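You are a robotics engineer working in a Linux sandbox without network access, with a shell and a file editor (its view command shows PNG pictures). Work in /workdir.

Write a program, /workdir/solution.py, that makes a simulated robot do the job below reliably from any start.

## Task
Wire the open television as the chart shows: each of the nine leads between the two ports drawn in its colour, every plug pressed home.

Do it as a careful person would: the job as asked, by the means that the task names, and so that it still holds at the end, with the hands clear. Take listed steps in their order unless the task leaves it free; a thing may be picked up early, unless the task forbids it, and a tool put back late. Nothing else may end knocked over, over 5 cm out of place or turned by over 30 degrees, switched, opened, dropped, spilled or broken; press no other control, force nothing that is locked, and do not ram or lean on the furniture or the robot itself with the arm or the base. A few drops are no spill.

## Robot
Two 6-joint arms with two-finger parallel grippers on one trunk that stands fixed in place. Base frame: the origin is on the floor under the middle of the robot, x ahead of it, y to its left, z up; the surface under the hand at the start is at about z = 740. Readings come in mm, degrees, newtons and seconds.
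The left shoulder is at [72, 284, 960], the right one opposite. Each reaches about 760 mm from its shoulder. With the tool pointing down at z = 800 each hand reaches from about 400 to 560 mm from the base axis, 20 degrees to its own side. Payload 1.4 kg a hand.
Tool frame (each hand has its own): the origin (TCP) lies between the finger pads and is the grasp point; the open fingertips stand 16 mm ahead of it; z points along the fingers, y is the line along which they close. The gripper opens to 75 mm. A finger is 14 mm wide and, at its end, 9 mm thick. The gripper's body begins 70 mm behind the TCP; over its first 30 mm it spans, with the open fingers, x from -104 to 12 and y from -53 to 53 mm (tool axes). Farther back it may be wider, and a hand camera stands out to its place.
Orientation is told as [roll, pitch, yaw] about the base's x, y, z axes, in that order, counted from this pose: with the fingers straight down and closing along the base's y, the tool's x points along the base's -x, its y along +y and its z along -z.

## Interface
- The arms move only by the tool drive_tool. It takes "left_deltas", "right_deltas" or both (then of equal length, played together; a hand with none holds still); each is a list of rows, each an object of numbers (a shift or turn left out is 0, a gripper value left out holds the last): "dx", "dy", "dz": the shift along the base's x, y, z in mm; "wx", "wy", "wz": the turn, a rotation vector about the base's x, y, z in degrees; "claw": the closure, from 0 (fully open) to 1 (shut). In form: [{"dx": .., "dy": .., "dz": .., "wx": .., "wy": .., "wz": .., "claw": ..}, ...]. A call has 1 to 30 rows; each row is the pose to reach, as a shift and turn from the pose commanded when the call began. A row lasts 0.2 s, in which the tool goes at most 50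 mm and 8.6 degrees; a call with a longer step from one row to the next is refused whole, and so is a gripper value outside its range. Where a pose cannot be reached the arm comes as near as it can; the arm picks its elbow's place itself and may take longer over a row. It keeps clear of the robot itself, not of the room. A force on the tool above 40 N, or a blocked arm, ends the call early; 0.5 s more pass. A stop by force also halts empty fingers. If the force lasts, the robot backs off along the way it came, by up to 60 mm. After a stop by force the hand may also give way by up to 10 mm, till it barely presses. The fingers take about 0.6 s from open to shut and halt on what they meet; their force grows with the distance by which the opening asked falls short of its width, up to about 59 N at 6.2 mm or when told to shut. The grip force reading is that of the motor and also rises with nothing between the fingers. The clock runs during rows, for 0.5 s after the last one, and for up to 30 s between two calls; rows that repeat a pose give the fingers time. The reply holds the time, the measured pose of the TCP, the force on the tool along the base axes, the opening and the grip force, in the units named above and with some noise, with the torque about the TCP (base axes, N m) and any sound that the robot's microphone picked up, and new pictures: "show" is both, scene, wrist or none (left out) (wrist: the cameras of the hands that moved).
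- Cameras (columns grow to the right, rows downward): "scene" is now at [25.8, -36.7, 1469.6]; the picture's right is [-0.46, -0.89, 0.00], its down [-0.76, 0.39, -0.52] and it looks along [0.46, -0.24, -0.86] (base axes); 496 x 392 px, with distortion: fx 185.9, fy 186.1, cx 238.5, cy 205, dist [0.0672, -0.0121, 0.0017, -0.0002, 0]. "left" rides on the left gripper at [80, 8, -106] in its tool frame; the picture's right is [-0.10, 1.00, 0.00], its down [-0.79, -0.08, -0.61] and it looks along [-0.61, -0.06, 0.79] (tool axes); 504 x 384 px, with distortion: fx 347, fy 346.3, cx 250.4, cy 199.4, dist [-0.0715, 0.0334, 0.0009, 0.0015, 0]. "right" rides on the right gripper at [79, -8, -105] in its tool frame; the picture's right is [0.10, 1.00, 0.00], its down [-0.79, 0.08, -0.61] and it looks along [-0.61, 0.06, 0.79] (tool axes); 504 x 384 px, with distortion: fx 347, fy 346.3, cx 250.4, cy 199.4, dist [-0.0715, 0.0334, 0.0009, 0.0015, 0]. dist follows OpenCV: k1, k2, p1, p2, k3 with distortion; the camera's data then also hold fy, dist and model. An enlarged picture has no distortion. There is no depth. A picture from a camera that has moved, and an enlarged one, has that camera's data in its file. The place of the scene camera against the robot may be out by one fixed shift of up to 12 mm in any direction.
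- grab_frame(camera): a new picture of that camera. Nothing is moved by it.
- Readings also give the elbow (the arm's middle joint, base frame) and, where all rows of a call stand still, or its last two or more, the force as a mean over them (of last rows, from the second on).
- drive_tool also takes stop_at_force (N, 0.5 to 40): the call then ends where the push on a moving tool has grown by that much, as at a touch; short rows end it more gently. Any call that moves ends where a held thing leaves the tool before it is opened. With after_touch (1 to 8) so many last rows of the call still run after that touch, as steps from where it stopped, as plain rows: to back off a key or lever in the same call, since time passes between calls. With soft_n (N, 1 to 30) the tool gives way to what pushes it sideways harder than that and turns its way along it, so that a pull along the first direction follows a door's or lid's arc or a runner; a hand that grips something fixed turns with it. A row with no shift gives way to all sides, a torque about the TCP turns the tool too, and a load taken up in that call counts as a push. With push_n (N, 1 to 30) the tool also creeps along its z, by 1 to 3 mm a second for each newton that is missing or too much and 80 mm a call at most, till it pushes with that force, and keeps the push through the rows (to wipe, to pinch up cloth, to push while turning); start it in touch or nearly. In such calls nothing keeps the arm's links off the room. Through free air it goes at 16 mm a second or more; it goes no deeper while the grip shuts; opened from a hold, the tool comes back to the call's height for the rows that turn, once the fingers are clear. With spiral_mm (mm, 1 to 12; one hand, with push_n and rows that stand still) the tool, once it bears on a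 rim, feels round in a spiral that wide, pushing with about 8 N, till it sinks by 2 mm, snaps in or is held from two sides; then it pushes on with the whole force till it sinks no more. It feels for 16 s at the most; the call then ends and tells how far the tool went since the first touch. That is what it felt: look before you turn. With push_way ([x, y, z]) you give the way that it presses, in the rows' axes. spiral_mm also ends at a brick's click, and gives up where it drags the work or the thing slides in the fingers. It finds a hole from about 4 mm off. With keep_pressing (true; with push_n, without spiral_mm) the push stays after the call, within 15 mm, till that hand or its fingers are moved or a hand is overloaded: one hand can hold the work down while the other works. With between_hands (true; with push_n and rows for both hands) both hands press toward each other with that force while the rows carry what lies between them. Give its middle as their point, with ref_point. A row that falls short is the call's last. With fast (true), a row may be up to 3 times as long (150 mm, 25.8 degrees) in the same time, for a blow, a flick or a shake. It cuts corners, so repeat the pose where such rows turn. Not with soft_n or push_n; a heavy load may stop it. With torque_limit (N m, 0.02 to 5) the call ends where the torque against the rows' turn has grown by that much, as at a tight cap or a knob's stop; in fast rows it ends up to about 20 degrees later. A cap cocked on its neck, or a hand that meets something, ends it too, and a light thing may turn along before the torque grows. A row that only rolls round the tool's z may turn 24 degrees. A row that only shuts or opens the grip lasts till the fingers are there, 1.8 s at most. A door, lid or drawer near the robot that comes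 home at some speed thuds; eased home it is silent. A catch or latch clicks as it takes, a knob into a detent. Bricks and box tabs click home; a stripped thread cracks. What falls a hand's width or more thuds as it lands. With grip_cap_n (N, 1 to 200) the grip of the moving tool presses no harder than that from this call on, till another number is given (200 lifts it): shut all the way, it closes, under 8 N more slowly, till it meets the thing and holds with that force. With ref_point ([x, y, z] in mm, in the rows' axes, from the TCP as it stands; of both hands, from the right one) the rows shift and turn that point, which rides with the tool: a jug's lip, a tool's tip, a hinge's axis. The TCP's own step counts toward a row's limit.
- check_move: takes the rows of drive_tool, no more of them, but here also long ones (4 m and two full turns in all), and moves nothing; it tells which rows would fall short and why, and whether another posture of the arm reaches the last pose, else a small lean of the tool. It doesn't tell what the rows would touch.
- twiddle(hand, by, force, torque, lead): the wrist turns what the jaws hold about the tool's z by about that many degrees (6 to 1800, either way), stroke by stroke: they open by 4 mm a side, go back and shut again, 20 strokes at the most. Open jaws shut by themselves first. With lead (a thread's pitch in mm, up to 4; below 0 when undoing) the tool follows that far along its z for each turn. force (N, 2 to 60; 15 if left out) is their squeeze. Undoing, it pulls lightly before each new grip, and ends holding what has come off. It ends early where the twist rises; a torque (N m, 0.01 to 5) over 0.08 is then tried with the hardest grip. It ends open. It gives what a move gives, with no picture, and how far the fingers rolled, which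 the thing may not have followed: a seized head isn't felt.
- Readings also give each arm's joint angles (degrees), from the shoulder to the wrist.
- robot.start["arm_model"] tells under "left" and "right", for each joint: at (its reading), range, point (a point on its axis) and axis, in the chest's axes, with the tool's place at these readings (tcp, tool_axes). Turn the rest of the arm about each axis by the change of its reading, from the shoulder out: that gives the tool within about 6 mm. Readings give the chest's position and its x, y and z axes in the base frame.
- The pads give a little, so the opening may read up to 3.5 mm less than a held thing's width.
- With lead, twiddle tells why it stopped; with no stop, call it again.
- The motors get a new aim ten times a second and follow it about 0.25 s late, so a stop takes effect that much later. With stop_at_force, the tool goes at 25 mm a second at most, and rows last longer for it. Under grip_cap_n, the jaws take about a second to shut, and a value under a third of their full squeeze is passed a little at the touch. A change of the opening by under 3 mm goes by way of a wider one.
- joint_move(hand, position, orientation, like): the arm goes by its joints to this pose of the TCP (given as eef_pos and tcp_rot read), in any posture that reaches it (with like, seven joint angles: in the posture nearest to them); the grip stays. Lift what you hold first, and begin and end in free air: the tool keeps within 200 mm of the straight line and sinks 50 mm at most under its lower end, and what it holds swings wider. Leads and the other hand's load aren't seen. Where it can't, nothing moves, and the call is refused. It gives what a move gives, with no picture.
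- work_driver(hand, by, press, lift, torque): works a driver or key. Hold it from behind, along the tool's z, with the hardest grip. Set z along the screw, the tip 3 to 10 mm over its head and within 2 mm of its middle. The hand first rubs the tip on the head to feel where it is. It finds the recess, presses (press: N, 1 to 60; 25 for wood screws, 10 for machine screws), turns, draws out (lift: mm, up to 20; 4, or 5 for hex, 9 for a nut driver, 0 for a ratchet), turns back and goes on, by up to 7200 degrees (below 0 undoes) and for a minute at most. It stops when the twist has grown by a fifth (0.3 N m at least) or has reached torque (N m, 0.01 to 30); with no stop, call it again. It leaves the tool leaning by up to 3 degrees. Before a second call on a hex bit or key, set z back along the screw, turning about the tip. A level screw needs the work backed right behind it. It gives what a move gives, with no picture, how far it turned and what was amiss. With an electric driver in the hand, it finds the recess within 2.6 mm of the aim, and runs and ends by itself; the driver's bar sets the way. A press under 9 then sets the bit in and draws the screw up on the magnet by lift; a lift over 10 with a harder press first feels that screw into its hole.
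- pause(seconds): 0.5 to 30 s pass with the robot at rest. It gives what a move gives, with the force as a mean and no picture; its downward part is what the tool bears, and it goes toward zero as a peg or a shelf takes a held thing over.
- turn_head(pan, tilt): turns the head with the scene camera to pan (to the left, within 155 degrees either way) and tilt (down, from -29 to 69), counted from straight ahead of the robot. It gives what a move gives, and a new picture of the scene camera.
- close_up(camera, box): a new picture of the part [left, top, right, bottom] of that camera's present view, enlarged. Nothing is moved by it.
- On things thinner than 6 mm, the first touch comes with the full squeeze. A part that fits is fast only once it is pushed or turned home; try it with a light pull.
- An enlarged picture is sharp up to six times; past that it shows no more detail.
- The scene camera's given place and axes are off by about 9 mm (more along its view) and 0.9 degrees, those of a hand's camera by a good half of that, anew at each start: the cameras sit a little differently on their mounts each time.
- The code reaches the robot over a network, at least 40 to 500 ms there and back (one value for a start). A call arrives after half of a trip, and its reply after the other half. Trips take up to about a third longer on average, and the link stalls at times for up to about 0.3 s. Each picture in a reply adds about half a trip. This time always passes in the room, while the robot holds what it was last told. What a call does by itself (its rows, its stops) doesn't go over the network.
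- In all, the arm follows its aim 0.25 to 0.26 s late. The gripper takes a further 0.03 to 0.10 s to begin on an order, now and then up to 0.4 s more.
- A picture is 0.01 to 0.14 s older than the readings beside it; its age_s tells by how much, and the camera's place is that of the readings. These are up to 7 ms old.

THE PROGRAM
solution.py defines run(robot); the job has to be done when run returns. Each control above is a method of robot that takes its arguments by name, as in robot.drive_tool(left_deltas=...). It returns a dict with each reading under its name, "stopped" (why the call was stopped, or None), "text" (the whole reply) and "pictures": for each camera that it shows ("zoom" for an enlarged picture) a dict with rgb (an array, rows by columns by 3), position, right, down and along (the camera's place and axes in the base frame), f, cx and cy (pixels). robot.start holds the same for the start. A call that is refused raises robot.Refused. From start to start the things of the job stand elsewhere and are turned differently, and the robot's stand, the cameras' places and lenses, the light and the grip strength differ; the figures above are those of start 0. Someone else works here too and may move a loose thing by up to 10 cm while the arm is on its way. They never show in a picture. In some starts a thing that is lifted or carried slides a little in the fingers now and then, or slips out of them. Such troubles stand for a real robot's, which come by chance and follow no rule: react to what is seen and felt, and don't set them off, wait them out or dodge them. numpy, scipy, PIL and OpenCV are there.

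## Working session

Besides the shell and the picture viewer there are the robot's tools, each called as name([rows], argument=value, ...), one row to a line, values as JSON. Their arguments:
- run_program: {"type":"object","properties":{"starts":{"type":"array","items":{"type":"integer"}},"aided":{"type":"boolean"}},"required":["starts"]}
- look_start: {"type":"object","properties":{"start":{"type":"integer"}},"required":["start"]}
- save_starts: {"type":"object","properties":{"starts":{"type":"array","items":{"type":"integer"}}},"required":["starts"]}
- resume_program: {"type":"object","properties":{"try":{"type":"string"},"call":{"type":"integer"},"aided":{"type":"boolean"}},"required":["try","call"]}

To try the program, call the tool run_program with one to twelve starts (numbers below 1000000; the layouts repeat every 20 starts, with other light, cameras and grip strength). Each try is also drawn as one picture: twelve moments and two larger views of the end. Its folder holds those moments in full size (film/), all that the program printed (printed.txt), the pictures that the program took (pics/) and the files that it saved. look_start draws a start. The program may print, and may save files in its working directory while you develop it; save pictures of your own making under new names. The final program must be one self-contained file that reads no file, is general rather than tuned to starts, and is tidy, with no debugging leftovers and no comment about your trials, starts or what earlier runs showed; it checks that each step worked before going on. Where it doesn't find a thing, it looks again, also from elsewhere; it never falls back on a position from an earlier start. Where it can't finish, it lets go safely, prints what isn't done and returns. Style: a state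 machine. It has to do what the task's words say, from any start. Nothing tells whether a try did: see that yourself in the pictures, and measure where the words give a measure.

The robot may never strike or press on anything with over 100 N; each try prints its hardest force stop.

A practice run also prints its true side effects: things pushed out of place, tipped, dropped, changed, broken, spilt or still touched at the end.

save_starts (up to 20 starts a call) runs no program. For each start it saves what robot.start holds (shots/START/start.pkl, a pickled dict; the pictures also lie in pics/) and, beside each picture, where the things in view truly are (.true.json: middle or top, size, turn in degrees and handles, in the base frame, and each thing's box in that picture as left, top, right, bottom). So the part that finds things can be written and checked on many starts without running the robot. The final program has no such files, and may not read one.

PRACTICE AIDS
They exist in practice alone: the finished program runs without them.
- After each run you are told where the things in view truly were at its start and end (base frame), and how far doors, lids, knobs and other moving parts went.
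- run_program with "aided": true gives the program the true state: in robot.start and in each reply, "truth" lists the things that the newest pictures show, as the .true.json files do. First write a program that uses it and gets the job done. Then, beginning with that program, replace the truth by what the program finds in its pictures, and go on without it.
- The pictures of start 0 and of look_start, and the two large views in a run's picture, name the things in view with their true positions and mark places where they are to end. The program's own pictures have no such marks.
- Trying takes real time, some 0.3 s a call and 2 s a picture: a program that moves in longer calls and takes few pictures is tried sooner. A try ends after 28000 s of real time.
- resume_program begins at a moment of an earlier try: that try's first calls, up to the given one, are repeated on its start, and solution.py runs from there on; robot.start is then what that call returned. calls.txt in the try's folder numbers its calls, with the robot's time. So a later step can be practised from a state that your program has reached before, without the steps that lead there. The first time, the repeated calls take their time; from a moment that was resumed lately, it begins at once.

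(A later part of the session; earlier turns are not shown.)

View /workdir/dev/a.png

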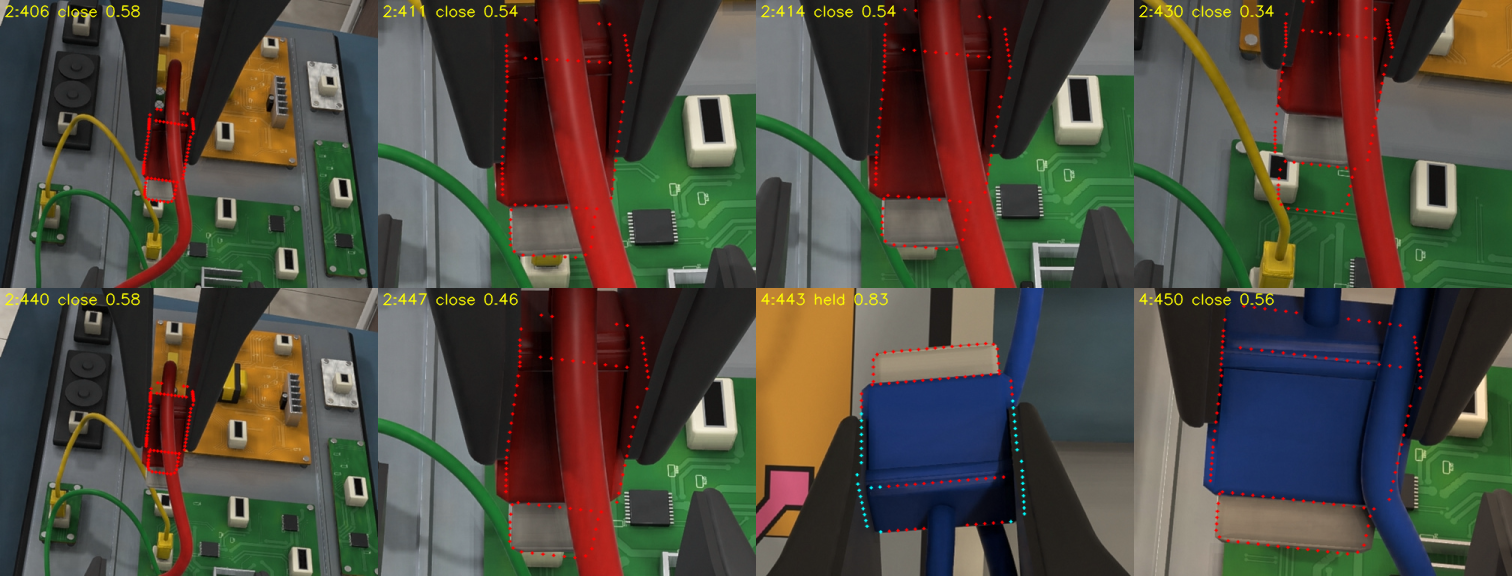

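```bash
cd /workdir/dev; ls; wc -l p*.py; cat mk.sh; cat p0_dbg.py p1_geom.py p8_dbg.py
```

```text
a.png
all.py
ap.py
b.png
ba0.pkl
ba0.py
ba1.pkl
ba1.py
boxes.py
boxes.txt
c1.py
c2.py
clut.py
dm.py
dv.py
e1.py
e10.py
e11.py
e12.py
e13.py
e14.py
e15.py
e16.py
e17.py
e18.py
e19.py
e2.py
e20.py
e21.py
e22.py
e22lib.py
e23.py
e24.py
e25.py
e26.py
e27.py
e28.py
e29.py
e3.py
e30.py
e31.py
e32.py
e33.py
e34.py
e4.py
e5.py
e6.py
e7.py
e8.py
e9.py
ecommon.py
ed.py
el2.py
elas.py
etools.py
ev.py
ev2.py
fake.py
ff.py
fill.py
fing.py
fing2.py
fitrect.py
g.py
hd.py
held.py
held2.py
ho.py
ho2.py
hplan.py
hv.py
kin0.py
kv.py
lay.py
layouts.pkl
lg.sh
lib.py
m.py
m0.png
m12.png
m18.png
m6.png
mk.sh
mont.py
ms.py
ms2.py
mt.py
mv.py
np3.py
old1
old2
old3
old4
old5
old6
old_p3.py
ortho.py
ov.py
p0_dbg.py
p1_geom.py
p2_tv.py
p3_plug.py
p4_hand.py
p5_arm.py
p6_work.py
p7_job.py
p8_dbg.py
pd.py
plate.pkl
plate.py
plate2.py
plot.py
pops.py
q1.py
q2.py
q3.py
q4.py
q5.py
r1.py
reach.py
reach2.py
reg.pkl
reg.py
s1.py
s2.py
seg.sh
sets040.pkl
sg.py
sh.py
shape.py
sm.py
st.py
t.py
t1.py
t2.py
t3.py
t4.py
t5.py
t6.py
t7.py
t8.py
top.py
v.sh
w1.py
w2.py
w3.py
w3_0_o.pkl
w3_0_w.pkl
w3_fy_w.pkl
w3_fyc_w.pkl
w3_y_o.pkl
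w3_yc_w.pkl
x1.py
x2.py
x3.py
x4.py
zv.py
   50 p0_dbg.py
  276 p1_geom.py
  138 p2_tv.py
  260 p3_plug.py
  107 p4_hand.py
  241 p5_arm.py
  433 p6_work.py
  382 p7_job.py
    6 p8_dbg.py
   31 pd.py
   16 plate.py
   18 plate2.py
   12 plot.py
   16 pops.py
 1986 total
#!/bin/bash
cd /workdir/dev; cat p[0-8]_*.py "$@" > ../solution.py; python -c "import ast;ast.parse(open('../solution.py').read())"
import numpy as np,pickle
np.set_printoptions(precision=1,suppress=True,linewidth=200)
def show(T): return np.r_[T[:3,3],turn_of(T[:3,:3])].round(1)
def showd(T): return np.r_[T[:3,3],turn_of(T[:3,:3]@DOWN)].round(1)
_LOG=None;_N=[0];_TRUTH=[[]]
def P(*a):
    global _LOG
    if _LOG is None: _LOG=open('log.txt','w')
    print(*[round(float(v),2) if isinstance(v,(float,np.floating)) else v for v in a],file=_LOG,flush=True)
def log(*a):
    if a[0]=='  drive':
        _,arm,n,o,r=a
        extra=[l for l in r['text'].split('\n') if not l.startswith(('left_','right_','chest','head pan','clock','left joints','right joints','Picture','picture','force stops so far')) and l.strip()]
        P(f"  #{_N[0]} {arm.name[0]} t={r['clock']:.0f} n={n}",showd(arm.tool()),'F',arm.get('force'),'w',arm.get('grip_width'),' | '.join(extra)[:330])
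    else: P(*a)
def trs(col): return [(np.round(t['centre'],1).tolist(),t['yaw'],t.get('tilt')) for t in _TRUTH[0] if t['name']==col+' plug']
def near_truth(arm,col):
    ts=trs(col);p=arm.read()[:3,3]
    return min(ts,key=lambda t:norm(t[0]-p)) if ts else None
def dbg_truth(rig,lead,tag): P('  truth',tag,trs(lead.colour))
def dbg_keep(arm,pic,tag,lead,T,share,guess=None,socket=None):
    t=near_truth(arm,lead.colour);tool=arm.tool()
    import cv2
    pickle.dump(dict(n=_N[0],tag=tag,col=lead.colour,w=lead.width,P=T,share=share,guess=guess,socket=socket,T=pic.T,tool=tool,mount=arm.mount,held=arm.held,base=arm.rig.base,truth=t,opening=float(arm.get('grip_width')),f=pic.f,c=pic.c,mask=cv2.imencode('.png',pic.mask)[1],jpg=cv2.imencode('.jpg',pic.rgb,[cv2.IMWRITE_JPEG_QUALITY,96,cv2.IMWRITE_JPEG_SAMPLING_FACTOR,cv2.IMWRITE_JPEG_SAMPLING_FACTOR_444])[1]),open(f'k{_N[0]:04d}{tag}.pkl','wb'))
    if tag=='held': W=tool@T;P('  held',_N[0],'a',angle_of(T),'grip',apply(T,GRIP_POINT),'moved',show(inv(guess)@T)[:3],'sh',share,'tilt',np.degrees(np.arccos(-W[2,2])),'true',t and t[2])
    elif tag=='slot': P('  slot',_N[0],T[:3,3],'sh',share)
    else: P('  '+tag,_N[0],T[:3,3],'tilt',np.degrees(np.arccos(-T[2,2])),'hd',heading(T[:3,2]),'moved',None if guess is None else show(inv(guess)@T),'sh',share,'true',t and t[2])
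def dbg_look(arm,tag,lead,socket):
    pic=arm.look(np.vstack([mouth(socket)+lattice([-9,9],[-13,13],[0]),round_plug(arm.plug(),3)]));dbg_keep(arm,pic,tag,lead,arm.plug(),0,None,socket)
def dbg_over(rig): rig.look(lattice([-40,250],[-250,340],[0]))
ONLY=None
def dbg_choose(job):
    global _SEED
    _SEED=int(job.rig.robot.start['pictures']['scene']['rgb'].astype(int).sum())
    if ONLY:
        for l in job.leads: l.setbacks=0 if l.colour in ONLY(_SEED) else 99
    P('base',show(inv(job.rig.base)),'mounts',job.left.mount_share,job.right.mount_share,[l.colour for l in job.leads if not l.setbacks])
def dbg_seated(arm,lead):
    if arm.name=='left' and lead.seated and norm(arm.tool()[:3,3]-mouth(lead.seated[-1]))<70:
        socket=lead.seated[-1];G=seated_plug(socket);pic=arm.look(round_plug(G,8))
        dbg_keep(arm,pic,'seated',lead,G,0,None,socket)
def dbg_stands(job,pic):
    P('stands',_N[0],dict(job.rig.sounds),' '.join(f"{l.colour[:3]}{s}{'*' if s in l.seated else ''}={stands_in(pic,l,s):.2f}" for l in job.leads for s in l.sockets))
    pickle.dump(dict(T=pic.T,f=pic.f,c=pic.c,n=_N[0],seated={l.colour:list(l.seated) for l in job.leads}),open(f's{_N[0]:04d}.pkl','wb'))
_NOTE=[None]
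def dbg_note(x=None):
    if x is not None: _NOTE[0]=np.array(x)
    return _NOTE[0]
def dbg_skip(lead): return lead.setbacks>=99
def dbg_tray(job): P('  tray truth',[(t['name'][:3],t['centre']) for t in _TRUTH[0] if t['name'].endswith('lead')][:3])
import copy
import re
from collections import Counter
from functools import lru_cache, partial

import cv2
import numpy as np
from scipy.optimize import linear_sum_assignment
from scipy.sparse import coo_matrix
from scipy.sparse.csgraph import dijkstra
from scipy.spatial.distance import cdist
from scipy.spatial.transform import Rotation

# ---------------------------------------------------------------- geometry
# Poses are 4 x 4 matrices; lengths are in mm and angles in degrees.

UP = np.array([0.0, 0.0, 1.0])


def pose(p=(0, 0, 0), R=None):
    T = np.eye(4)
    T[:3, 3] = p
    if R is not None:
        T[:3, :3] = R
    return T


def turn(vector):
    """The rotation matrix of a rotation vector."""
    return Rotation.from_rotvec(np.radians(vector)).as_matrix()


def turn_of(R):
    return np.degrees(Rotation.from_matrix(R).as_rotvec())


def rx(a):
    c, s = np.cos(np.radians(a)), np.sin(np.radians(a))
    return np.array([[1, 0, 0], [0, c, -s], [0, s, c]])


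def ry(a):
    c, s = np.cos(np.radians(a)), np.sin(np.radians(a))
    return np.array([[c, 0, s], [0, 1, 0], [-s, 0, c]])


def rz(a):
    c, s = np.cos(np.radians(a)), np.sin(np.radians(a))
    return np.array([[c, -s, 0], [s, c, 0], [0, 0, 1]])


def inv(T):
    return pose(-T[:3, :3].T @ T[:3, 3], T[:3, :3].T)


def apply(T, points):
    return np.asarray(points, float) @ T[:3, :3].T + T[:3, 3]


def norm(v):
    return np.linalg.norm(v, axis=-1)


def unit(v):
    v = np.asarray(v, float)
    return v / np.maximum(norm(v), 1e-9)[..., None]


def heading(v):
    return np.degrees(np.arctan2(v[1], v[0]))


def wrap(a):
    return (a + 180) % 360 - 180


def lattice(*axes):
    """All combinations of the given values, one to a row."""
    return np.stack(np.meshgrid(*axes, indexing="ij"), -1).reshape(-1, len(axes)).astype(float)


def span(reach, step):
    return np.arange(-round(reach / step), round(reach / step) + 1) * step


def nudge(x, about):
    """The motion that shifts by x[:3] and turns by x[3:] about a point."""
    R = turn(x[3:])
    return pose(about - R @ about + x[:3], R)


def lifted(T, height):
    return pose(height * UP) @ T


def backed(T, distance):
    return T @ pose(-distance * UP)


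def blend(a, b, k):
    """The pose that lies the share k of the way from a to b."""
    return pose((1 - k) * a[:3, 3] + k * b[:3, 3], turn(k * turn_of(b[:3, :3] @ a[:3, :3].T)) @ a[:3, :3])


class Picture:
    """A picture with its camera, whose pose is T."""

    def __init__(self, data):
        self.rgb = np.asarray(data["rgb"])
        self.size = np.array(self.rgb.shape[1::-1])
        axes = np.column_stack([data["right"], data["down"], data["along"]])
        self.T = pose(data["position"], Rotation.from_matrix(axes).as_matrix())
        self.f = np.array([data["f"], data.get("fy", data["f"])], float)
        self.c = np.array([data["cx"], data["cy"]], float)
        self.dist = np.array(data.get("dist", np.zeros(5)), float)
        self.log = np.log(cv2.GaussianBlur(self.rgb.astype(np.float32), (0, 0), 0.7) + 12)
        self.mask = np.zeros(self.rgb.shape[:2], np.uint8)

    @property
    def eye(self):
        return self.T[:3, 3]

    def project(self, points):
        q = (np.asarray(points, float) - self.eye) @ self.T[:3, :3]
        depth = np.maximum(q[..., 2], 1e-3)
        x, y = np.clip(q[..., 0] / depth, -2, 2), np.clip(q[..., 1] / depth, -2, 2)
        if self.dist.any():
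            k1, k2, p1, p2, k3 = self.dist
            r = x * x + y * y
            g = 1 + r * (k1 + r * (k2 + r * k3))
            x, y = x * g + 2 * p1 * x * y + p2 * (r + 2 * x * x), y * g + p1 * (r + 2 * y * y) + 2 * p2 * x * y
        return np.stack([x, y], -1) * self.f + self.c

    def rays(self, pixels):
        xy = (np.asarray(pixels, float).reshape(-1, 2) - self.c) / self.f
        if self.dist.any():
            xy = cv2.undistortPointsIter(xy[:, None], np.eye(3), self.dist, None, None, (3, 30, 1e-8))[:, 0]
        return unit(np.c_[xy, np.ones(len(xy))] @ self.T[:3, :3].T)

    def on_plane(self, pixels, frame, z):
        """Where the pixels' rays meet the level z of a frame, in that frame."""
        eye, rays = apply(inv(frame), self.eye), self.rays(pixels) @ frame[:3, :3]
        return eye + rays * ((z - eye[2]) / np.minimum(rays[:, 2:], -1e-3))

    def inside(self, uv, margin=0):
        return ((uv >= margin) & (uv <= self.size - 1 - margin)).all(-1)

    def hide(self, points, margin=0):
        """Marks what lies behind the convex body of these points as not to be used."""
        hull = cv2.convexHull(np.round(self.project(points)).astype(np.int32))
        cv2.fillConvexPoly(self.mask, hull, 1)
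        if margin:
            cv2.polylines(self.mask, [hull], True, 1, 2 * margin)

    def shows(self, uv, margin=0):
        return self.inside(uv, margin) & (sample(self.mask, uv) == 0)


def sample(image, uv):
    """The image's values at pixels of any array shape."""
    flat = np.asarray(uv, np.float32).reshape(-1, 2)
    count, width = len(flat), 1024
    flat = np.concatenate([flat, np.zeros((-count % width or width, 2), np.float32)]).reshape(-1, width, 2)
    out = cv2.remap(image, flat, None, cv2.INTER_LINEAR, borderMode=cv2.BORDER_REPLICATE)
    return out.reshape(-1, *image.shape[2:])[:count].reshape(uv.shape[:-1] + image.shape[2:])


class Edges:
    """Points on a model's edges: place, tangent, outward direction and the step in log colour from outside to inside."""

    def __init__(self):
        self.rows = []

    def line(self, a, b, out, step, gap, trim=0.0):
        a, b = np.array(a, float), np.array(b, float)
        length = norm(b - a) - 2 * trim
        count = max(int(round(length / gap)), 1)
        for k in range(count):
            along = trim + length * (k + 0.5) / count
            self.rows.append(np.r_[a + unit(b - a) * along, unit(b - a), out, step])

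    def rectangle(self, x0, x1, y0, y1, z, step, gap, trim):
        self.line((x0, y0, z), (x0, y1, z), (-1, 0, 0), step, gap, trim)
        self.line((x1, y0, z), (x1, y1, z), (1, 0, 0), step, gap, trim)
        self.line((x0, y0, z), (x1, y0, z), (0, -1, 0), step, gap, trim)
        self.line((x0, y1, z), (x1, y1, z), (0, 1, 0), step, gap, trim)

    def done(self):
        return np.array(self.rows)


def edge_pixels(pic, T, edges):
    """The pixels of a model's edge points and their outward normals in the picture."""
    P = apply(T, edges[:, :3])
    uv = pic.project(P)
    along = unit(pic.project(P + 0.2 * edges[:, 3:6] @ T[:3, :3].T) - uv)
    normal = along[:, ::-1] * [1, -1]
    outward = pic.project(P + 0.2 * edges[:, 6:9] @ T[:3, :3].T) - uv
    return uv, normal * np.where((normal * outward).sum(1) < 0, -1, 1)[:, None]


def contrast(change, step):
    """How strongly a change of log colour goes the expected way; with a step of zero, any way counts."""
    return np.where(step.any(-1), (change * step).sum(-1), 0.5 * norm(change))


def seek_edges(pic, uv, normal, step, reach):
    """Looks along each normal for the expected colour step. Gives the offset in pixels and the step's strength."""
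    offsets = np.arange(-reach - 2, reach + 3.0)
    side = normal[:, None, ::-1] * [1, -1]
    line = uv[:, None] + offsets[None, :, None] * normal[:, None]
    colours = sum(sample(pic.log, line + k * side) for k in (-1, 0, 1)) / 3
    slope = contrast(colours[:, :-2] - colours[:, 2:], step[:, None])
    near = 1 - 0.5 * (offsets[2:-2] / (reach + 1)) ** 2
    peak = (slope[:, 1:-1] >= slope[:, :-2]) & (slope[:, 1:-1] >= slope[:, 2:])
    best = (np.where(peak, np.sqrt(np.maximum(slope[:, 1:-1], 0)), 0) * near).argmax(1)
    rows = np.arange(len(uv))
    a, b, c = slope[rows, best], slope[rows, best + 1], slope[rows, best + 2]
    fine = np.clip(0.5 * (a - c) / np.minimum(a - 2 * b + c, -1e-6), -0.5, 0.5)
    return offsets[best + 2] + fine, np.where(peak[rows, best], b, 0)


def score_shifts(pic, T, edges, shifts, gap, cap=0.3, toll=0.0):
    """How many of a model's edge points fit the picture at each shift of its pose T, less a toll for each that shows.

    The colours are probed a gap of pixels to both sides, and their contrast counts up to the cap.
    """
    normal = edge_pixels(pic, T, edges)[1]
    uv = pic.project(apply(T, edges[:, :3]) + shifts[:, None])
    change = sample(pic.log, uv - gap * normal) - sample(pic.log, uv + gap * normal)
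    return ((np.clip(contrast(change, edges[:, 9:12]) / cap, -1, 1) - toll) * pic.shows(uv)).sum(1)


def leeway(shifts, turns, ray=None, depth=0.0, spin=0.0):
    """How far a pose may be from its guess, as a covariance.

    If a ray is given, it may shift along it only by the depth, and turn about it by the spin more.
    """
    spread = np.diag(np.r_[shifts, turns] ** 2.0)
    if ray is not None:
        along = np.outer(ray, ray)
        spread[:3, :3] = (np.eye(3) - along) @ spread[:3, :3] @ (np.eye(3) - along) + depth ** 2 * along
        spread[3:, 3:] += spin ** 2 * along
    return spread + 1e-6 * np.eye(6)


def fit_edges(pics, edges, T, spread, reaches, about, prior=None, floor=0.06):
    """Moves a model's pose T till its edges lie on those of the pictures. Gives the pose and the share that fits.

    spread: the leeway from the prior, in the model's axes and with turns about a point.
    """
    about, prior = np.array(about, float), T if prior is None else prior
    pull, share = np.linalg.inv(spread), 0.0
    for reach in reaches:
        rows = []
        for pic in pics:
            uv, normal = edge_pixels(pic, T, edges)
            use = pic.shows(uv, 3)
            if use.any():
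                uv, normal, part = uv[use], normal[use], edges[use]
                moved = [pic.project(apply(T @ nudge(d, about), part[:, :3])) for d in 0.05 * np.eye(6)]
                slopes = [((m - uv) * normal).sum(1) / 0.05 for m in moved]
                rows += list(np.column_stack([*seek_edges(pic, uv, normal, part[:, 9:12], reach), *slopes]))
        if len(rows) < 6:
            return T, 0.0
        miss, strength, J = np.split(np.array(rows), [1, 2], axis=1)
        miss, weight = miss[:, 0], np.clip(strength[:, 0] / floor - 1, 0, 1)
        away = inv(prior) @ T
        away = np.r_[apply(away, about) - about, turn_of(away[:3, :3])]
        x, noise = np.zeros(6), max(reach / 2.5, 1.0)
        for scale in (2.0, 1.4, 1.0, 0.7, 0.5, 0.5):
            w = weight / (1 + ((miss - J @ x) / (scale * noise)) ** 2) ** 2 / noise ** 2
            x = np.linalg.solve(J.T @ (J * w[:, None]) + pull, J.T @ (w * miss) - pull @ away)
        T = T @ nudge(x, about)
        share = float((weight * (abs(miss - J @ x) < 1.5 * noise)).mean())
    return T, share
_call=Rig.call
def call(self,control,**k):
    _N[0]+=1;r=_call(self,control,**k)
    if 'truth' in r: _TRUTH[0]=r['truth']
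    return r
Rig.call=call
```

```bash
cd /workdir/dev; cat p2_tv.py
```

```text
# ---------------------------------------------------------------- the television
# The set's frame: x away from its speakers' edge, y along that edge, z = 0 at the ports' tops.

BOARD_Z = -11.5
GREEN, AMBER, BLUE = (-0.45, 0.75, -0.3), (0.55, 0.15, -0.7), (-0.55, -0.15, 0.7)
BLACK, WHITE = (-0.33, -0.33, -0.33), (0.33, 0.33, 0.33)
BOARDS = [  # x from, x to, y from, y to, z, colour against the chassis
    (54.2, 184.2, -54, 116, BOARD_Z, GREEN),
    (54, 184.5, 155.8, 306, BOARD_Z, AMBER),
    (201, 229.5, 222.6, 279, BOARD_Z, WHITE),
    (200.5, 230.5, 56, 186, BOARD_Z, GREEN),
    (201.5, 230.3, -69, -19, BOARD_Z, BLUE),
    (92, 176.4, -94, -70, BOARD_Z, AMBER),
    (-17, 9, 62, 114, BOARD_Z, GREEN),
    (-19.2, 19.2, -88.2, 16, -13.5, BLACK),
    (-19.2, 19.2, 153.8, 258, -13.5, BLACK),
    (-16.3, 16.3, 268.5, 324.5, -13.5, BLACK),
]
SOCKETS = np.array([  # x, y and the width of the plug that fits
    (0, 0, 11), (-4, 80, 11), (0, 170, 11), (0, 286, 14), (70, 6, 11), (70, 52, 11),
    (70, 98, 11), (70, 284, 14), (104, -36, 14), (124, 98, 18), (124, 174, 18), (152, -82, 14),
    (168, -6, 14), (168, 58, 18), (166, 284, 11), (215, -50, 14), (215, 128, 18), (215, 244, 11),
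], float)
SLOT_DEPTH, SLOT_PLAY = 5.6, 2.4  # a slot's size along x; how much narrower than its plug's body it is


def board_edges():
    edges = Edges()
    for *outline, colour in BOARDS:
        edges.rectangle(*outline, colour, gap=7, trim=3)
    return edges.done()


def slot_edges(sockets, gap=2.5):
    edges = Edges()
    for x, y, width in sockets:
        a, b = SLOT_DEPTH / 2 + 0.25, (width - SLOT_PLAY) / 2 + 0.25
        edges.rectangle(x - a, x + a, y - b, y + b, 0, BLACK, gap, trim=0.8)
    return edges.done()


SET_MIDDLE = np.array([105, 116, BOARD_Z])
SET_CORNERS = lattice([-35, 245], [-108, 340], [-49, 0])
BOARD_EDGES = board_edges()
SET_EDGES = np.vstack([BOARD_EDGES, slot_edges(SOCKETS)])


def search_set(pic, T, reach, yaws, cell=2.0):
    """Slides and turns the set in its own plane to where the boards' colours fit best. Gives the score and the pose."""
    low, high = np.array([-25.0, -100.0]), np.array([237.0, 330.0])
    shape = tuple(((high - low) / cell).astype(int))
    model = np.zeros((*shape, 3), np.float32)
    for x0, x1, y0, y1, _, colour in BOARDS:
        (i0, j0), (i1, j1) = np.round((np.array([[x0, y0], [x1, y1]]) - low) / cell).astype(int)
        model[i0:i1, j0:j1] = colour

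    def detail(image):
        return cv2.GaussianBlur(image, (0, 0), 1) - cv2.GaussianBlur(image, (0, 0), 5)

    model, pad = detail(model), int(reach / cell)
    i, j = np.meshgrid(np.arange(-pad, shape[0] + pad), np.arange(-pad, shape[1] + pad), indexing="ij")
    grid = np.dstack([low[0] + (i + 0.5) * cell, low[1] + (j + 0.5) * cell, np.full(i.shape, BOARD_Z)])
    best = -np.inf, T
    for yaw in yaws:
        turned = T @ nudge(np.array([0, 0, 0, 0, 0, yaw], float), SET_MIDDLE)
        uv = pic.project(apply(turned, grid))
        seen = pic.shows(uv).astype(np.uint8)
        flat = np.clip(detail(sample(pic.log, uv)), -0.2, 0.2) * cv2.erode(seen, np.ones((5, 5), np.uint8))[..., None]
        score = cv2.matchTemplate(flat, model, cv2.TM_CCORR)
        a, b = np.unravel_index(score.argmax(), score.shape)
        if score[a, b] > best[0]:
            best = score[a, b], turned @ pose([(a - pad) * cell, (b - pad) * cell, 0])
    return best


def locate_set(pic, T, reach, spread):
    """The set's pose from one picture and a guess T, with the share of its edges that fit."""
    start = search_set(pic, T, reach, span(6, 3))[1] if reach else T
    about = pic.on_plane(pic.c * [1, 0.7], start, 0)[0]
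    rough = fit_edges([pic], BOARD_EDGES, start, spread, (12, 8, 5), about)[0]
    return fit_edges([pic], SET_EDGES, rough, spread, (4, 3, 2), about, prior=start)


def find_set(pic):
    """The set's pose in the base frame from a wide picture of the table, with the share of its edges that fit."""
    tries = [search_set(pic, pose([300, 200 * k, 789], rz(45 * k)), 300, span(20, 5), 5.0) for k in (-1, 0, 1)]
    return locate_set(pic, max(tries, key=lambda found: found[0])[1], 0, leeway((20, 20, 4), (1, 1, 5)))


def find_chart(pic):
    """Where the chart's drawing would hang if it were as large as the set, from a wide picture in the set's frame."""
    pic.hide(SET_CORNERS)
    tries = []
    for distance, yaw in lattice(850 * 1.07 ** np.arange(6), [-12, 0, 12]):
        middle = pic.eye + distance * unit(np.array([450, -50, 80]) - pic.eye)
        tries.append(search_set(pic, pose(middle, rz(yaw) @ ry(-60)) @ pose(-SET_MIDDLE), 400, [0], 5.0))
    return max(tries, key=lambda found: found[0])[1]


def read_chart(pic, T):
    """The two sockets of each colour from an enlarged picture of the chart near the pose T, or None."""
    edges = BOARD_EDGES.copy()
    edges[:, 2] = BOARD_Z
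    T, share = fit_edges([pic], edges, T, leeway((30, 30, 80), (12, 12, 8)), (14, 10, 7, 5, 3, 3), SET_MIDDLE)
    spots = np.c_[SOCKETS[:, :2], np.full(len(SOCKETS), BOARD_Z)]
    uv = pic.project(apply(T, spots[:, None] + lattice(span(2, 1), span(3, 1), [0])))
    grey = sample(pic.log, pic.project(apply(T, lattice([36], np.arange(-80, 320, 10), [BOARD_Z]))))
    seen = np.median(sample(pic.log, uv), 1) - chroma(np.median(grey, 0))
    names = list(COLOURS) * 2
    cost = np.array([unlikeness(seen, name) for name in names])
    order = linear_sum_assignment(cost)[1]
    pairs = {name: (order[k], order[k + len(COLOURS)]) for k, name in enumerate(COLOURS)}
    log("chart", share, cost[np.arange(len(names)), order].max())
    if share > 0.6 and pic.inside(uv).all() and all(SOCKETS[a, 2] == SOCKETS[b, 2] for a, b in pairs.values()):
        return pairs
    return None


CHASSIS = (-27, 237, -100, 332, -18)  # x from, x to, y from, y to, top
TRAY_Z = -44.0
PARTS = np.array([  # what stands up from the boards
    (100, 136, 16, 48, 1), (163, 177, 197, 238, 3), (100, 136, 212, 243, 3), (109, 131, 273, 295, -3),
    (64, 76, 173, 212, 3), (65, 77, 231, 253, -2), (135, 161, -50, -30, -4),
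] + [(x - 6.5, x + 6.5, y - w / 2 - 1, y + w / 2 + 1, 0) for x, y, w in SOCKETS])
FLOORS = np.array([CHASSIS] + [board[:5] for board in BOARDS])


def top_of(boxes, points, margin=0.0):
    """The height of the highest box under each point."""
    x, y = np.asarray(points)[..., 0, None], np.asarray(points)[..., 1, None]
    over = (x > boxes[:, 0] - margin) & (x < boxes[:, 1] + margin) & (y > boxes[:, 2] - margin) & (y < boxes[:, 3] + margin)
    return np.where(over, boxes[:, 4], TRAY_Z).max(-1)


def mouth(socket):
    return SOCKETS[socket] * [1, 1, 0]
```

```bash
cd /workdir/dev; cat p3_plug.py
```

```text
# ---------------------------------------------------------------- leads and their plugs
# A plug's frame: the origin at the tip of its tongue, z the way it goes in, y along its width.

TONGUE, PLUG_LENGTH, PLUG_THICKNESS, CABLE = 7.5, 24.2, 9.0, 202.0
BODY = np.array([0, 0, -16.0])  # the middle of a plug's body
COLOURS = {
    "yellow": (230, 200, 33), "blue": (52, 91, 197), "brown": (118, 68, 46),
    "green": (50, 155, 66), "white": (232, 230, 222), "pink": (229, 113, 159),
    "purple": (127, 61, 177), "red": (204, 49, 42), "orange": (233, 116, 33),
}
CELL = 1.5  # the size of a cell in the maps on which leads are sought


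class Lead:
    """A lead and its two sockets, the nearer one first."""

    def __init__(self, colour, sockets):
        self.colour, self.width = colour, SOCKETS[sockets[0], 2]
        self.sockets = sorted(sockets, key=lambda socket: SOCKETS[socket, :2] @ [1, -0.01])
        self.seated, self.setbacks = [], 0
        self.loose = None  # the pose in which a plug that is in no socket is expected

    @property
    def free(self):
        """The socket to fill next."""
        return next(socket for socket in self.sockets if socket not in self.seated)


def chroma(log):
    return log - np.mean(log, axis=-1, keepdims=True)


def hue_of(colour):
    """The direction in log colour in which a lead stands out."""
    return np.array(WHITE) if colour == "white" else unit(chroma(np.log(np.array(COLOURS[colour]) + 12.0)))


def unlikeness(log, colour):
    """How far log colours are from a lead's colour, in light, shade or glare."""
    gain, glare = lattice(0.8 ** np.arange(-1, 6), [0, 25, 55]).T
    shades = np.log(np.minimum(gain[:, None] * np.add.outer(glare, COLOURS[colour]), 255) + 12)
    tolls = 0.08 * abs(np.log(gain / 0.8)) + glare * (1.5 - gain) / 500
    return (cdist(shades, log.reshape(-1, 3)) + tolls[:, None]).min(0).reshape(log.shape[:-1])


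class Map:
    """A picture's colours at a grid of points."""

    def __init__(self, pic, grid):
        uv = pic.project(grid)
        self.grid, self.log, self.seen = grid, sample(pic.log, uv), pic.shows(uv)
        self.unlike = {colour: unlikeness(self.log, colour) for colour in COLOURS}

    def ground(self, size):
        return cv2.medianBlur(np.uint8(np.clip(40 * self.log + 0.5, 0, 255)), size).astype(np.float32) / 40

    def like(self, colour, reach=21):
        """How much each point looks like a lead of this colour, from 0 to 1. White outshines the ground within a reach."""
        if colour == "white":
            brighter = self.log.mean(-1) - cv2.dilate(self.ground(31).mean(-1), np.ones((reach, reach), np.uint8))
            like = np.clip(brighter / 0.09 - 0.3, 0, 1) * np.clip(2 - norm(chroma(self.log)) / 0.15, 0, 1)
        else:
            own, rival = self.unlike[colour], np.min([self.unlike[other] for other in COLOURS if other != colour], 0)
            like = np.clip(0.5 + (rival - own) / 0.25, 0, 1) * np.clip((0.75 - own) / 0.3, 0, 1)
        return np.float32(like * self.seen)

    def like_cable(self, colour):
        """The same, with what is so thin that its colour blends with the ground's."""
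        ground = self.ground(9)
        change, full = chroma(self.log - ground), chroma(np.log(0.8 * np.array(COLOURS[colour]) + 12) - ground)
        thin = np.clip(norm(change) / norm(full) / 0.35, 0, 1) * np.clip(((unit(change) * unit(full)).sum(-1) - 0.9) / 0.05, 0, 1)
        return np.float32(np.maximum(self.like(colour), thin * self.seen * (colour != "white")))


def level_grid(frame, xs, ys):
    return apply(frame, lattice(xs, ys, [0])).reshape(len(xs), len(ys), 3)


def plug_pose(tip, yaw, tilt):
    """A plug's pose. At a tilt of 0 it points down, at -90 along the heading yaw."""
    return pose(tip, rz(yaw) @ ry(tilt) @ DOWN)


def spot_plugs(like, line, grid, width, count):
    """The likeliest plugs on maps of likeness to plug and cable, whose cells lie at the grid's points: score and pose."""
    u, v = np.meshgrid(span(39, CELL), span(39, CELL), indexing="ij")

    def mean_over(part, image=like):
        return cv2.filter2D(image, -1, np.float32(part / part.sum()), borderType=cv2.BORDER_CONSTANT)

    yaws, scores = np.arange(0, 360, 10), []
    for yaw in yaws:
        along, across, _ = np.tensordot(rz(-yaw), [u, v, 0 * u], 1)
        body = mean_over((abs(along) < 8) & (abs(across) < width / 2))
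        cable = mean_over((along < -13) & (along > -36) & (abs(across) < 2), line)
        beside = (along < 10) & (along > -36) & (abs(abs(across) - np.where(along > -12, width / 2 + 7, 8)) < 2.5)
        around = mean_over(beside | (abs(along - 22) < 3) & (abs(across) < width / 2 + 3))
        scores.append(np.minimum(body, 0.45 + cable) + 0.3 * np.minimum(cable, body) - 1.5 * around)
    best, turned, found = np.max(scores, 0), np.argmax(scores, 0), []
    for _ in range(count):
        at = np.unravel_index(best.argmax(), best.shape)
        found.append((best[at], plug_pose(grid[at], yaws[turned[at]], -90) @ pose(-BODY)))
        best[norm(grid - grid[at]) < 25] = -1
    return found


def cheapest_ways(cost, ends):
    """The cells on the cheapest way over a map from each of these cells to each earlier one."""
    index = np.arange(cost.size).reshape(cost.shape)
    links = [(index[1:], index[:-1], 1), (index[:, 1:], index[:, :-1], 1),
             (index[1:, 1:], index[:-1, :-1], 1.41), (index[1:, :-1], index[:-1, 1:], 1.41)]
    a, b, length = np.hstack([[one.ravel(), other.ravel(), np.full(one.size, step)] for one, other, step in links])
    a, b = a.astype(int), b.astype(int)
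    graph = coo_matrix((length * (cost.flat[a] + cost.flat[b]), (a, b)), (cost.size, cost.size)).tocsr()
    before = dijkstra(graph, False, ends, return_predecessors=True)[1]
    for i in range(len(ends)):
        for j in range(i):
            way = [ends[j]]
            while way[-1] != ends[i]:
                way.append(before[i, way[-1]])
            yield i, j, np.array(way)


def map_bench(pic, low, high):
    """The map on which lying leads are sought between two corners."""
    xs, ys = np.arange(low[0], high[0], CELL), np.arange(low[1], high[1], CELL)
    return Map(pic, level_grid(pose((TRAY_Z + PLUG_THICKNESS / 2) * UP), xs, ys))


def find_lead(pic, bench, lead):
    """Seeks a lying lead on a map. Gives a score and, for both ends, a score and the plug's pose.

    Where a straight lead has one end hidden, that end gets a score of 0.
    """
    line, points = bench.like_cable(lead.colour), bench.grid.reshape(-1, 3)
    spots, options = spot_plugs(bench.like(lead.colour), line, bench.grid, lead.width, 6), []
    for score, plug in spots:
        ways = turned(plug, BODY, rolls=span(14, 1))
        cells = np.array([apply(T, lattice([0], span(3, 1.5), np.arange(-160, -30, 5)))[:, :2] for T in ways])
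        filled = sample(line, ((cells - points[0, :2]) / CELL)[..., ::-1]).reshape(len(ways), 5, -1).max(1).mean(1)
        plug = ways[int(round(np.flatnonzero(filled > filled.max() - 0.02).mean()))]
        other = backed(plug, CABLE + 2 * PLUG_LENGTH) @ pose(R=rx(180))
        options.append((score + 2 * filled.max() - 1.5, [(score, plug), (0.0, other)]))
    ends = [norm(points - apply(plug, [0, 0, -PLUG_LENGTH])).argmin() for _, plug in spots]
    for i, j, way in cheapest_ways(1.25 - line, ends):
        length = norm(np.diff(points[np.r_[way[::8], way[-1]]], axis=0)).sum()
        slack = length - norm(points[way[0]] - points[way[-1]])
        score = min(spots[i][0], spots[j][0]) + line.flat[way].mean() - abs(length - CABLE) / 60 - min(slack / 100, 0.5)
        options.append((score, [spots[i], spots[j]]))
    score, ends = max(options, key=lambda option: option[0])
    return score, [(own, come_to_rest(pic, plug)) for own, plug in ends]


def come_to_rest(pic, plug):
    """The pose of a lying plug, moved along the camera's ray onto the set if that is where the ray comes down."""
    tip = pic.on_plane(pic.project(plug[:3, 3]), np.eye(4), BOARD_Z + PLUG_THICKNESS / 2)[0]
    return pose(tip, plug[:3, :3]) if top_of(FLOORS, tip) > TRAY_Z else plug


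def seated_plug(socket):
    return plug_pose(mouth(socket) - TONGUE * UP, 0, 0)


def stands_in(pic, lead, socket):
    """How much the place of a seated plug's upper half has the lead's colour, from 0 to 1."""
    like = Map(pic, level_grid(pose(mouth(socket) + 13 * UP), span(39, 1.3), span(39, 1.3))).like(lead.colour, 1)
    return float(cv2.blur(like, (int(lead.width / 1.3) - 1, 7))[28:33, 28:33].max())


def slab(x, y, z, bevel=0.0):
    """The corners of a level rectangle about the z axis, with its corners cut off."""
    return np.vstack([lattice([-x, x], [bevel - y, y - bevel], [z]), lattice([bevel - x, x - bevel], [-y, y], [z])])


@lru_cache
def plug_parts(width):
    """The corners of a plug's body, collar and tongue."""
    x, y = PLUG_THICKNESS / 2, width / 2
    body = np.vstack([slab(x - 0.8, y - 0.8, -7.5), slab(x, y, -8.3, 0.8), slab(x, y, -23.4, 0.8), slab(x - 0.8, y - 0.8, -24.2)])
    collar = np.vstack([slab(x + 0.35, y + 0.35, -21.2, 0.3), slab(x + 0.35, y + 0.35, -23.0, 0.3)])
    tongue = np.vstack([slab(2.32, y - 1.28, -7.5), slab(2.32, y - 1.28, -1.35), slab(1.47, y - 2.13, 0)])
    return body, collar, tongue


def within(ring, uv):
    """Which pixels lie inside a convex ring of pixels."""
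    side, to = np.roll(ring, -1, 0) - ring, uv[:, None] - ring
    cross = side[:, 0] * to[..., 1] - side[:, 1] * to[..., 0]
    return (cross > 0).all(1) | (cross < 0).all(1)


def plug_edges(pic, T, lead, gap=1.0):
    """The outline of a plug and the edge of its rear face, as the picture's camera sees them at the pose T."""
    eye = apply(inv(T), pic.eye)
    rings = [part[cv2.convexHull(np.float32(pic.project(apply(T, part))), returnPoints=False)[:, 0]] for part in plug_parts(lead.width)]
    outlines = [pic.project(apply(T, ring)) for ring in rings]
    from_behind = eye[2] < -TONGUE
    covers = ([1] if from_behind else [1, 2], [0], [0] if from_behind else [])
    hue, rows = hue_of(lead.colour), []
    for k, ring in enumerate(rings):
        sides = np.roll(ring, -1, 0) - ring
        outs = unit(np.cross(sides, ring - eye))
        outs *= np.sign((outs * (ring - ring.mean(0))).sum(1))[:, None]
        counts = (norm(sides) / gap - 0.2).astype(int)
        on = np.repeat(np.arange(len(ring)), counts)
        along = (np.arange(len(on)) - (np.cumsum(counts) - counts)[on] + 0.5) / counts[on]
        points = ring[on] + along[:, None] * sides[on]
        inside = np.array([within(outline, pic.project(apply(T, points))) for outline in outlines])
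        steps = np.outer(np.ones(len(on)) if k < 2 else -1.0 * inside[0], hue)
        if lead.colour == "white":
            steps[inside[2] | (k == 2)] = 0
        at_cable = (points[:, 2] < -20) & (abs(points[:, 1]) < 2.5)
        rows += list(np.hstack([points, unit(sides)[on], outs[on], steps])[~inside[covers[k]].any(0) & ~at_cable])
    if eye[2] < -PLUG_LENGTH - 20 and abs(eye[0]) > 20:
        for y in np.arange(1.2 - lead.width / 2, lead.width / 2 - 1, gap):
            rows.append([np.sign(eye[0]) * 4.1, y, -23.8, 0, 1, 0, 0, 0, -1, 0, 0, 0])
    return np.array(rows)


def coloured(pic, T, lead):
    """How much of a plug's body at the pose T has the lead's hue in the picture."""
    uv = pic.project(apply(T, lattice([0], span(lead.width / 2 - 1.5, 1), np.arange(-22, -9))))
    tint = chroma(sample(pic.log, uv[pic.shows(uv)]))
    fits = norm(tint) < 0.2 if lead.colour == "white" else tint @ hue_of(lead.colour) > np.maximum(0.75 * norm(tint), 0.1)
    return fits.sum() / max(len(fits), 1)


def turned(plug, about, rolls=(0,), tilts=(0,), twists=(0,)):
    """The plug's pose, turned about one of its points and its x, y and z axes in each of these ways."""
    return [plug @ nudge(np.r_[0, 0, 0, spin], about) for spin in lattice(rolls, tilts, twists)]


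def fit_plug(pics, lead, guesses, shifts, spread, steps=(0, 0, 0)):
    """Tries each pose at each shift in pictures from one place, and refines the best. Gives the pose and its fit (0 to 1).

    steps: by how much the best are also tried turned to both sides about each axis.
    """
    scale = pics[0].f[0] / norm(guesses[0][:3, 3] - pics[0].eye)

    def best_of(poses, shifts, gap, count):
        ranked = []
        for T in poses:
            edges = plug_edges(pics[0], T, lead, gap)
            score = np.mean([score_shifts(pic, T, edges, shifts, max(0.5 * gap * scale, 1.2), 0.2, 0.3) for pic in pics], 0)
            T = pose(shifts[score.argmax()]) @ T
            ranked.append((score.max() * min(coloured(pics[0], T, lead) + 0.3, 1), T))
        return sorted(ranked, key=lambda item: -item[0])[:count]

    fits, near = [], lattice(span(1.5, 0.5), span(1.5, 0.5), [0]) @ pics[0].T[:3, :3].T
    for _, start in best_of(guesses, shifts, 1.5, 4):
        if any(steps):
            start = best_of(turned(start, BODY, *[sorted({-step, 0, step}) for step in steps]), near, 1.0, 1)[0][1]
        T = start
        for reach in (1.2, 0.7, 0.35):
            edges = plug_edges(pics[0], T, lead)
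            T, share = fit_edges(pics, edges, T, spread, [max(round(reach * scale), 2)] * 2, BODY, start, 0.04)
        fits.append((best_of([T], np.zeros((1, 3)), 0.5, 1)[0][0], T, share * min(coloured(pics[0], T, lead) / 0.6, 1)))
    return max(fits, key=lambda fit: fit[0])[1:]
```

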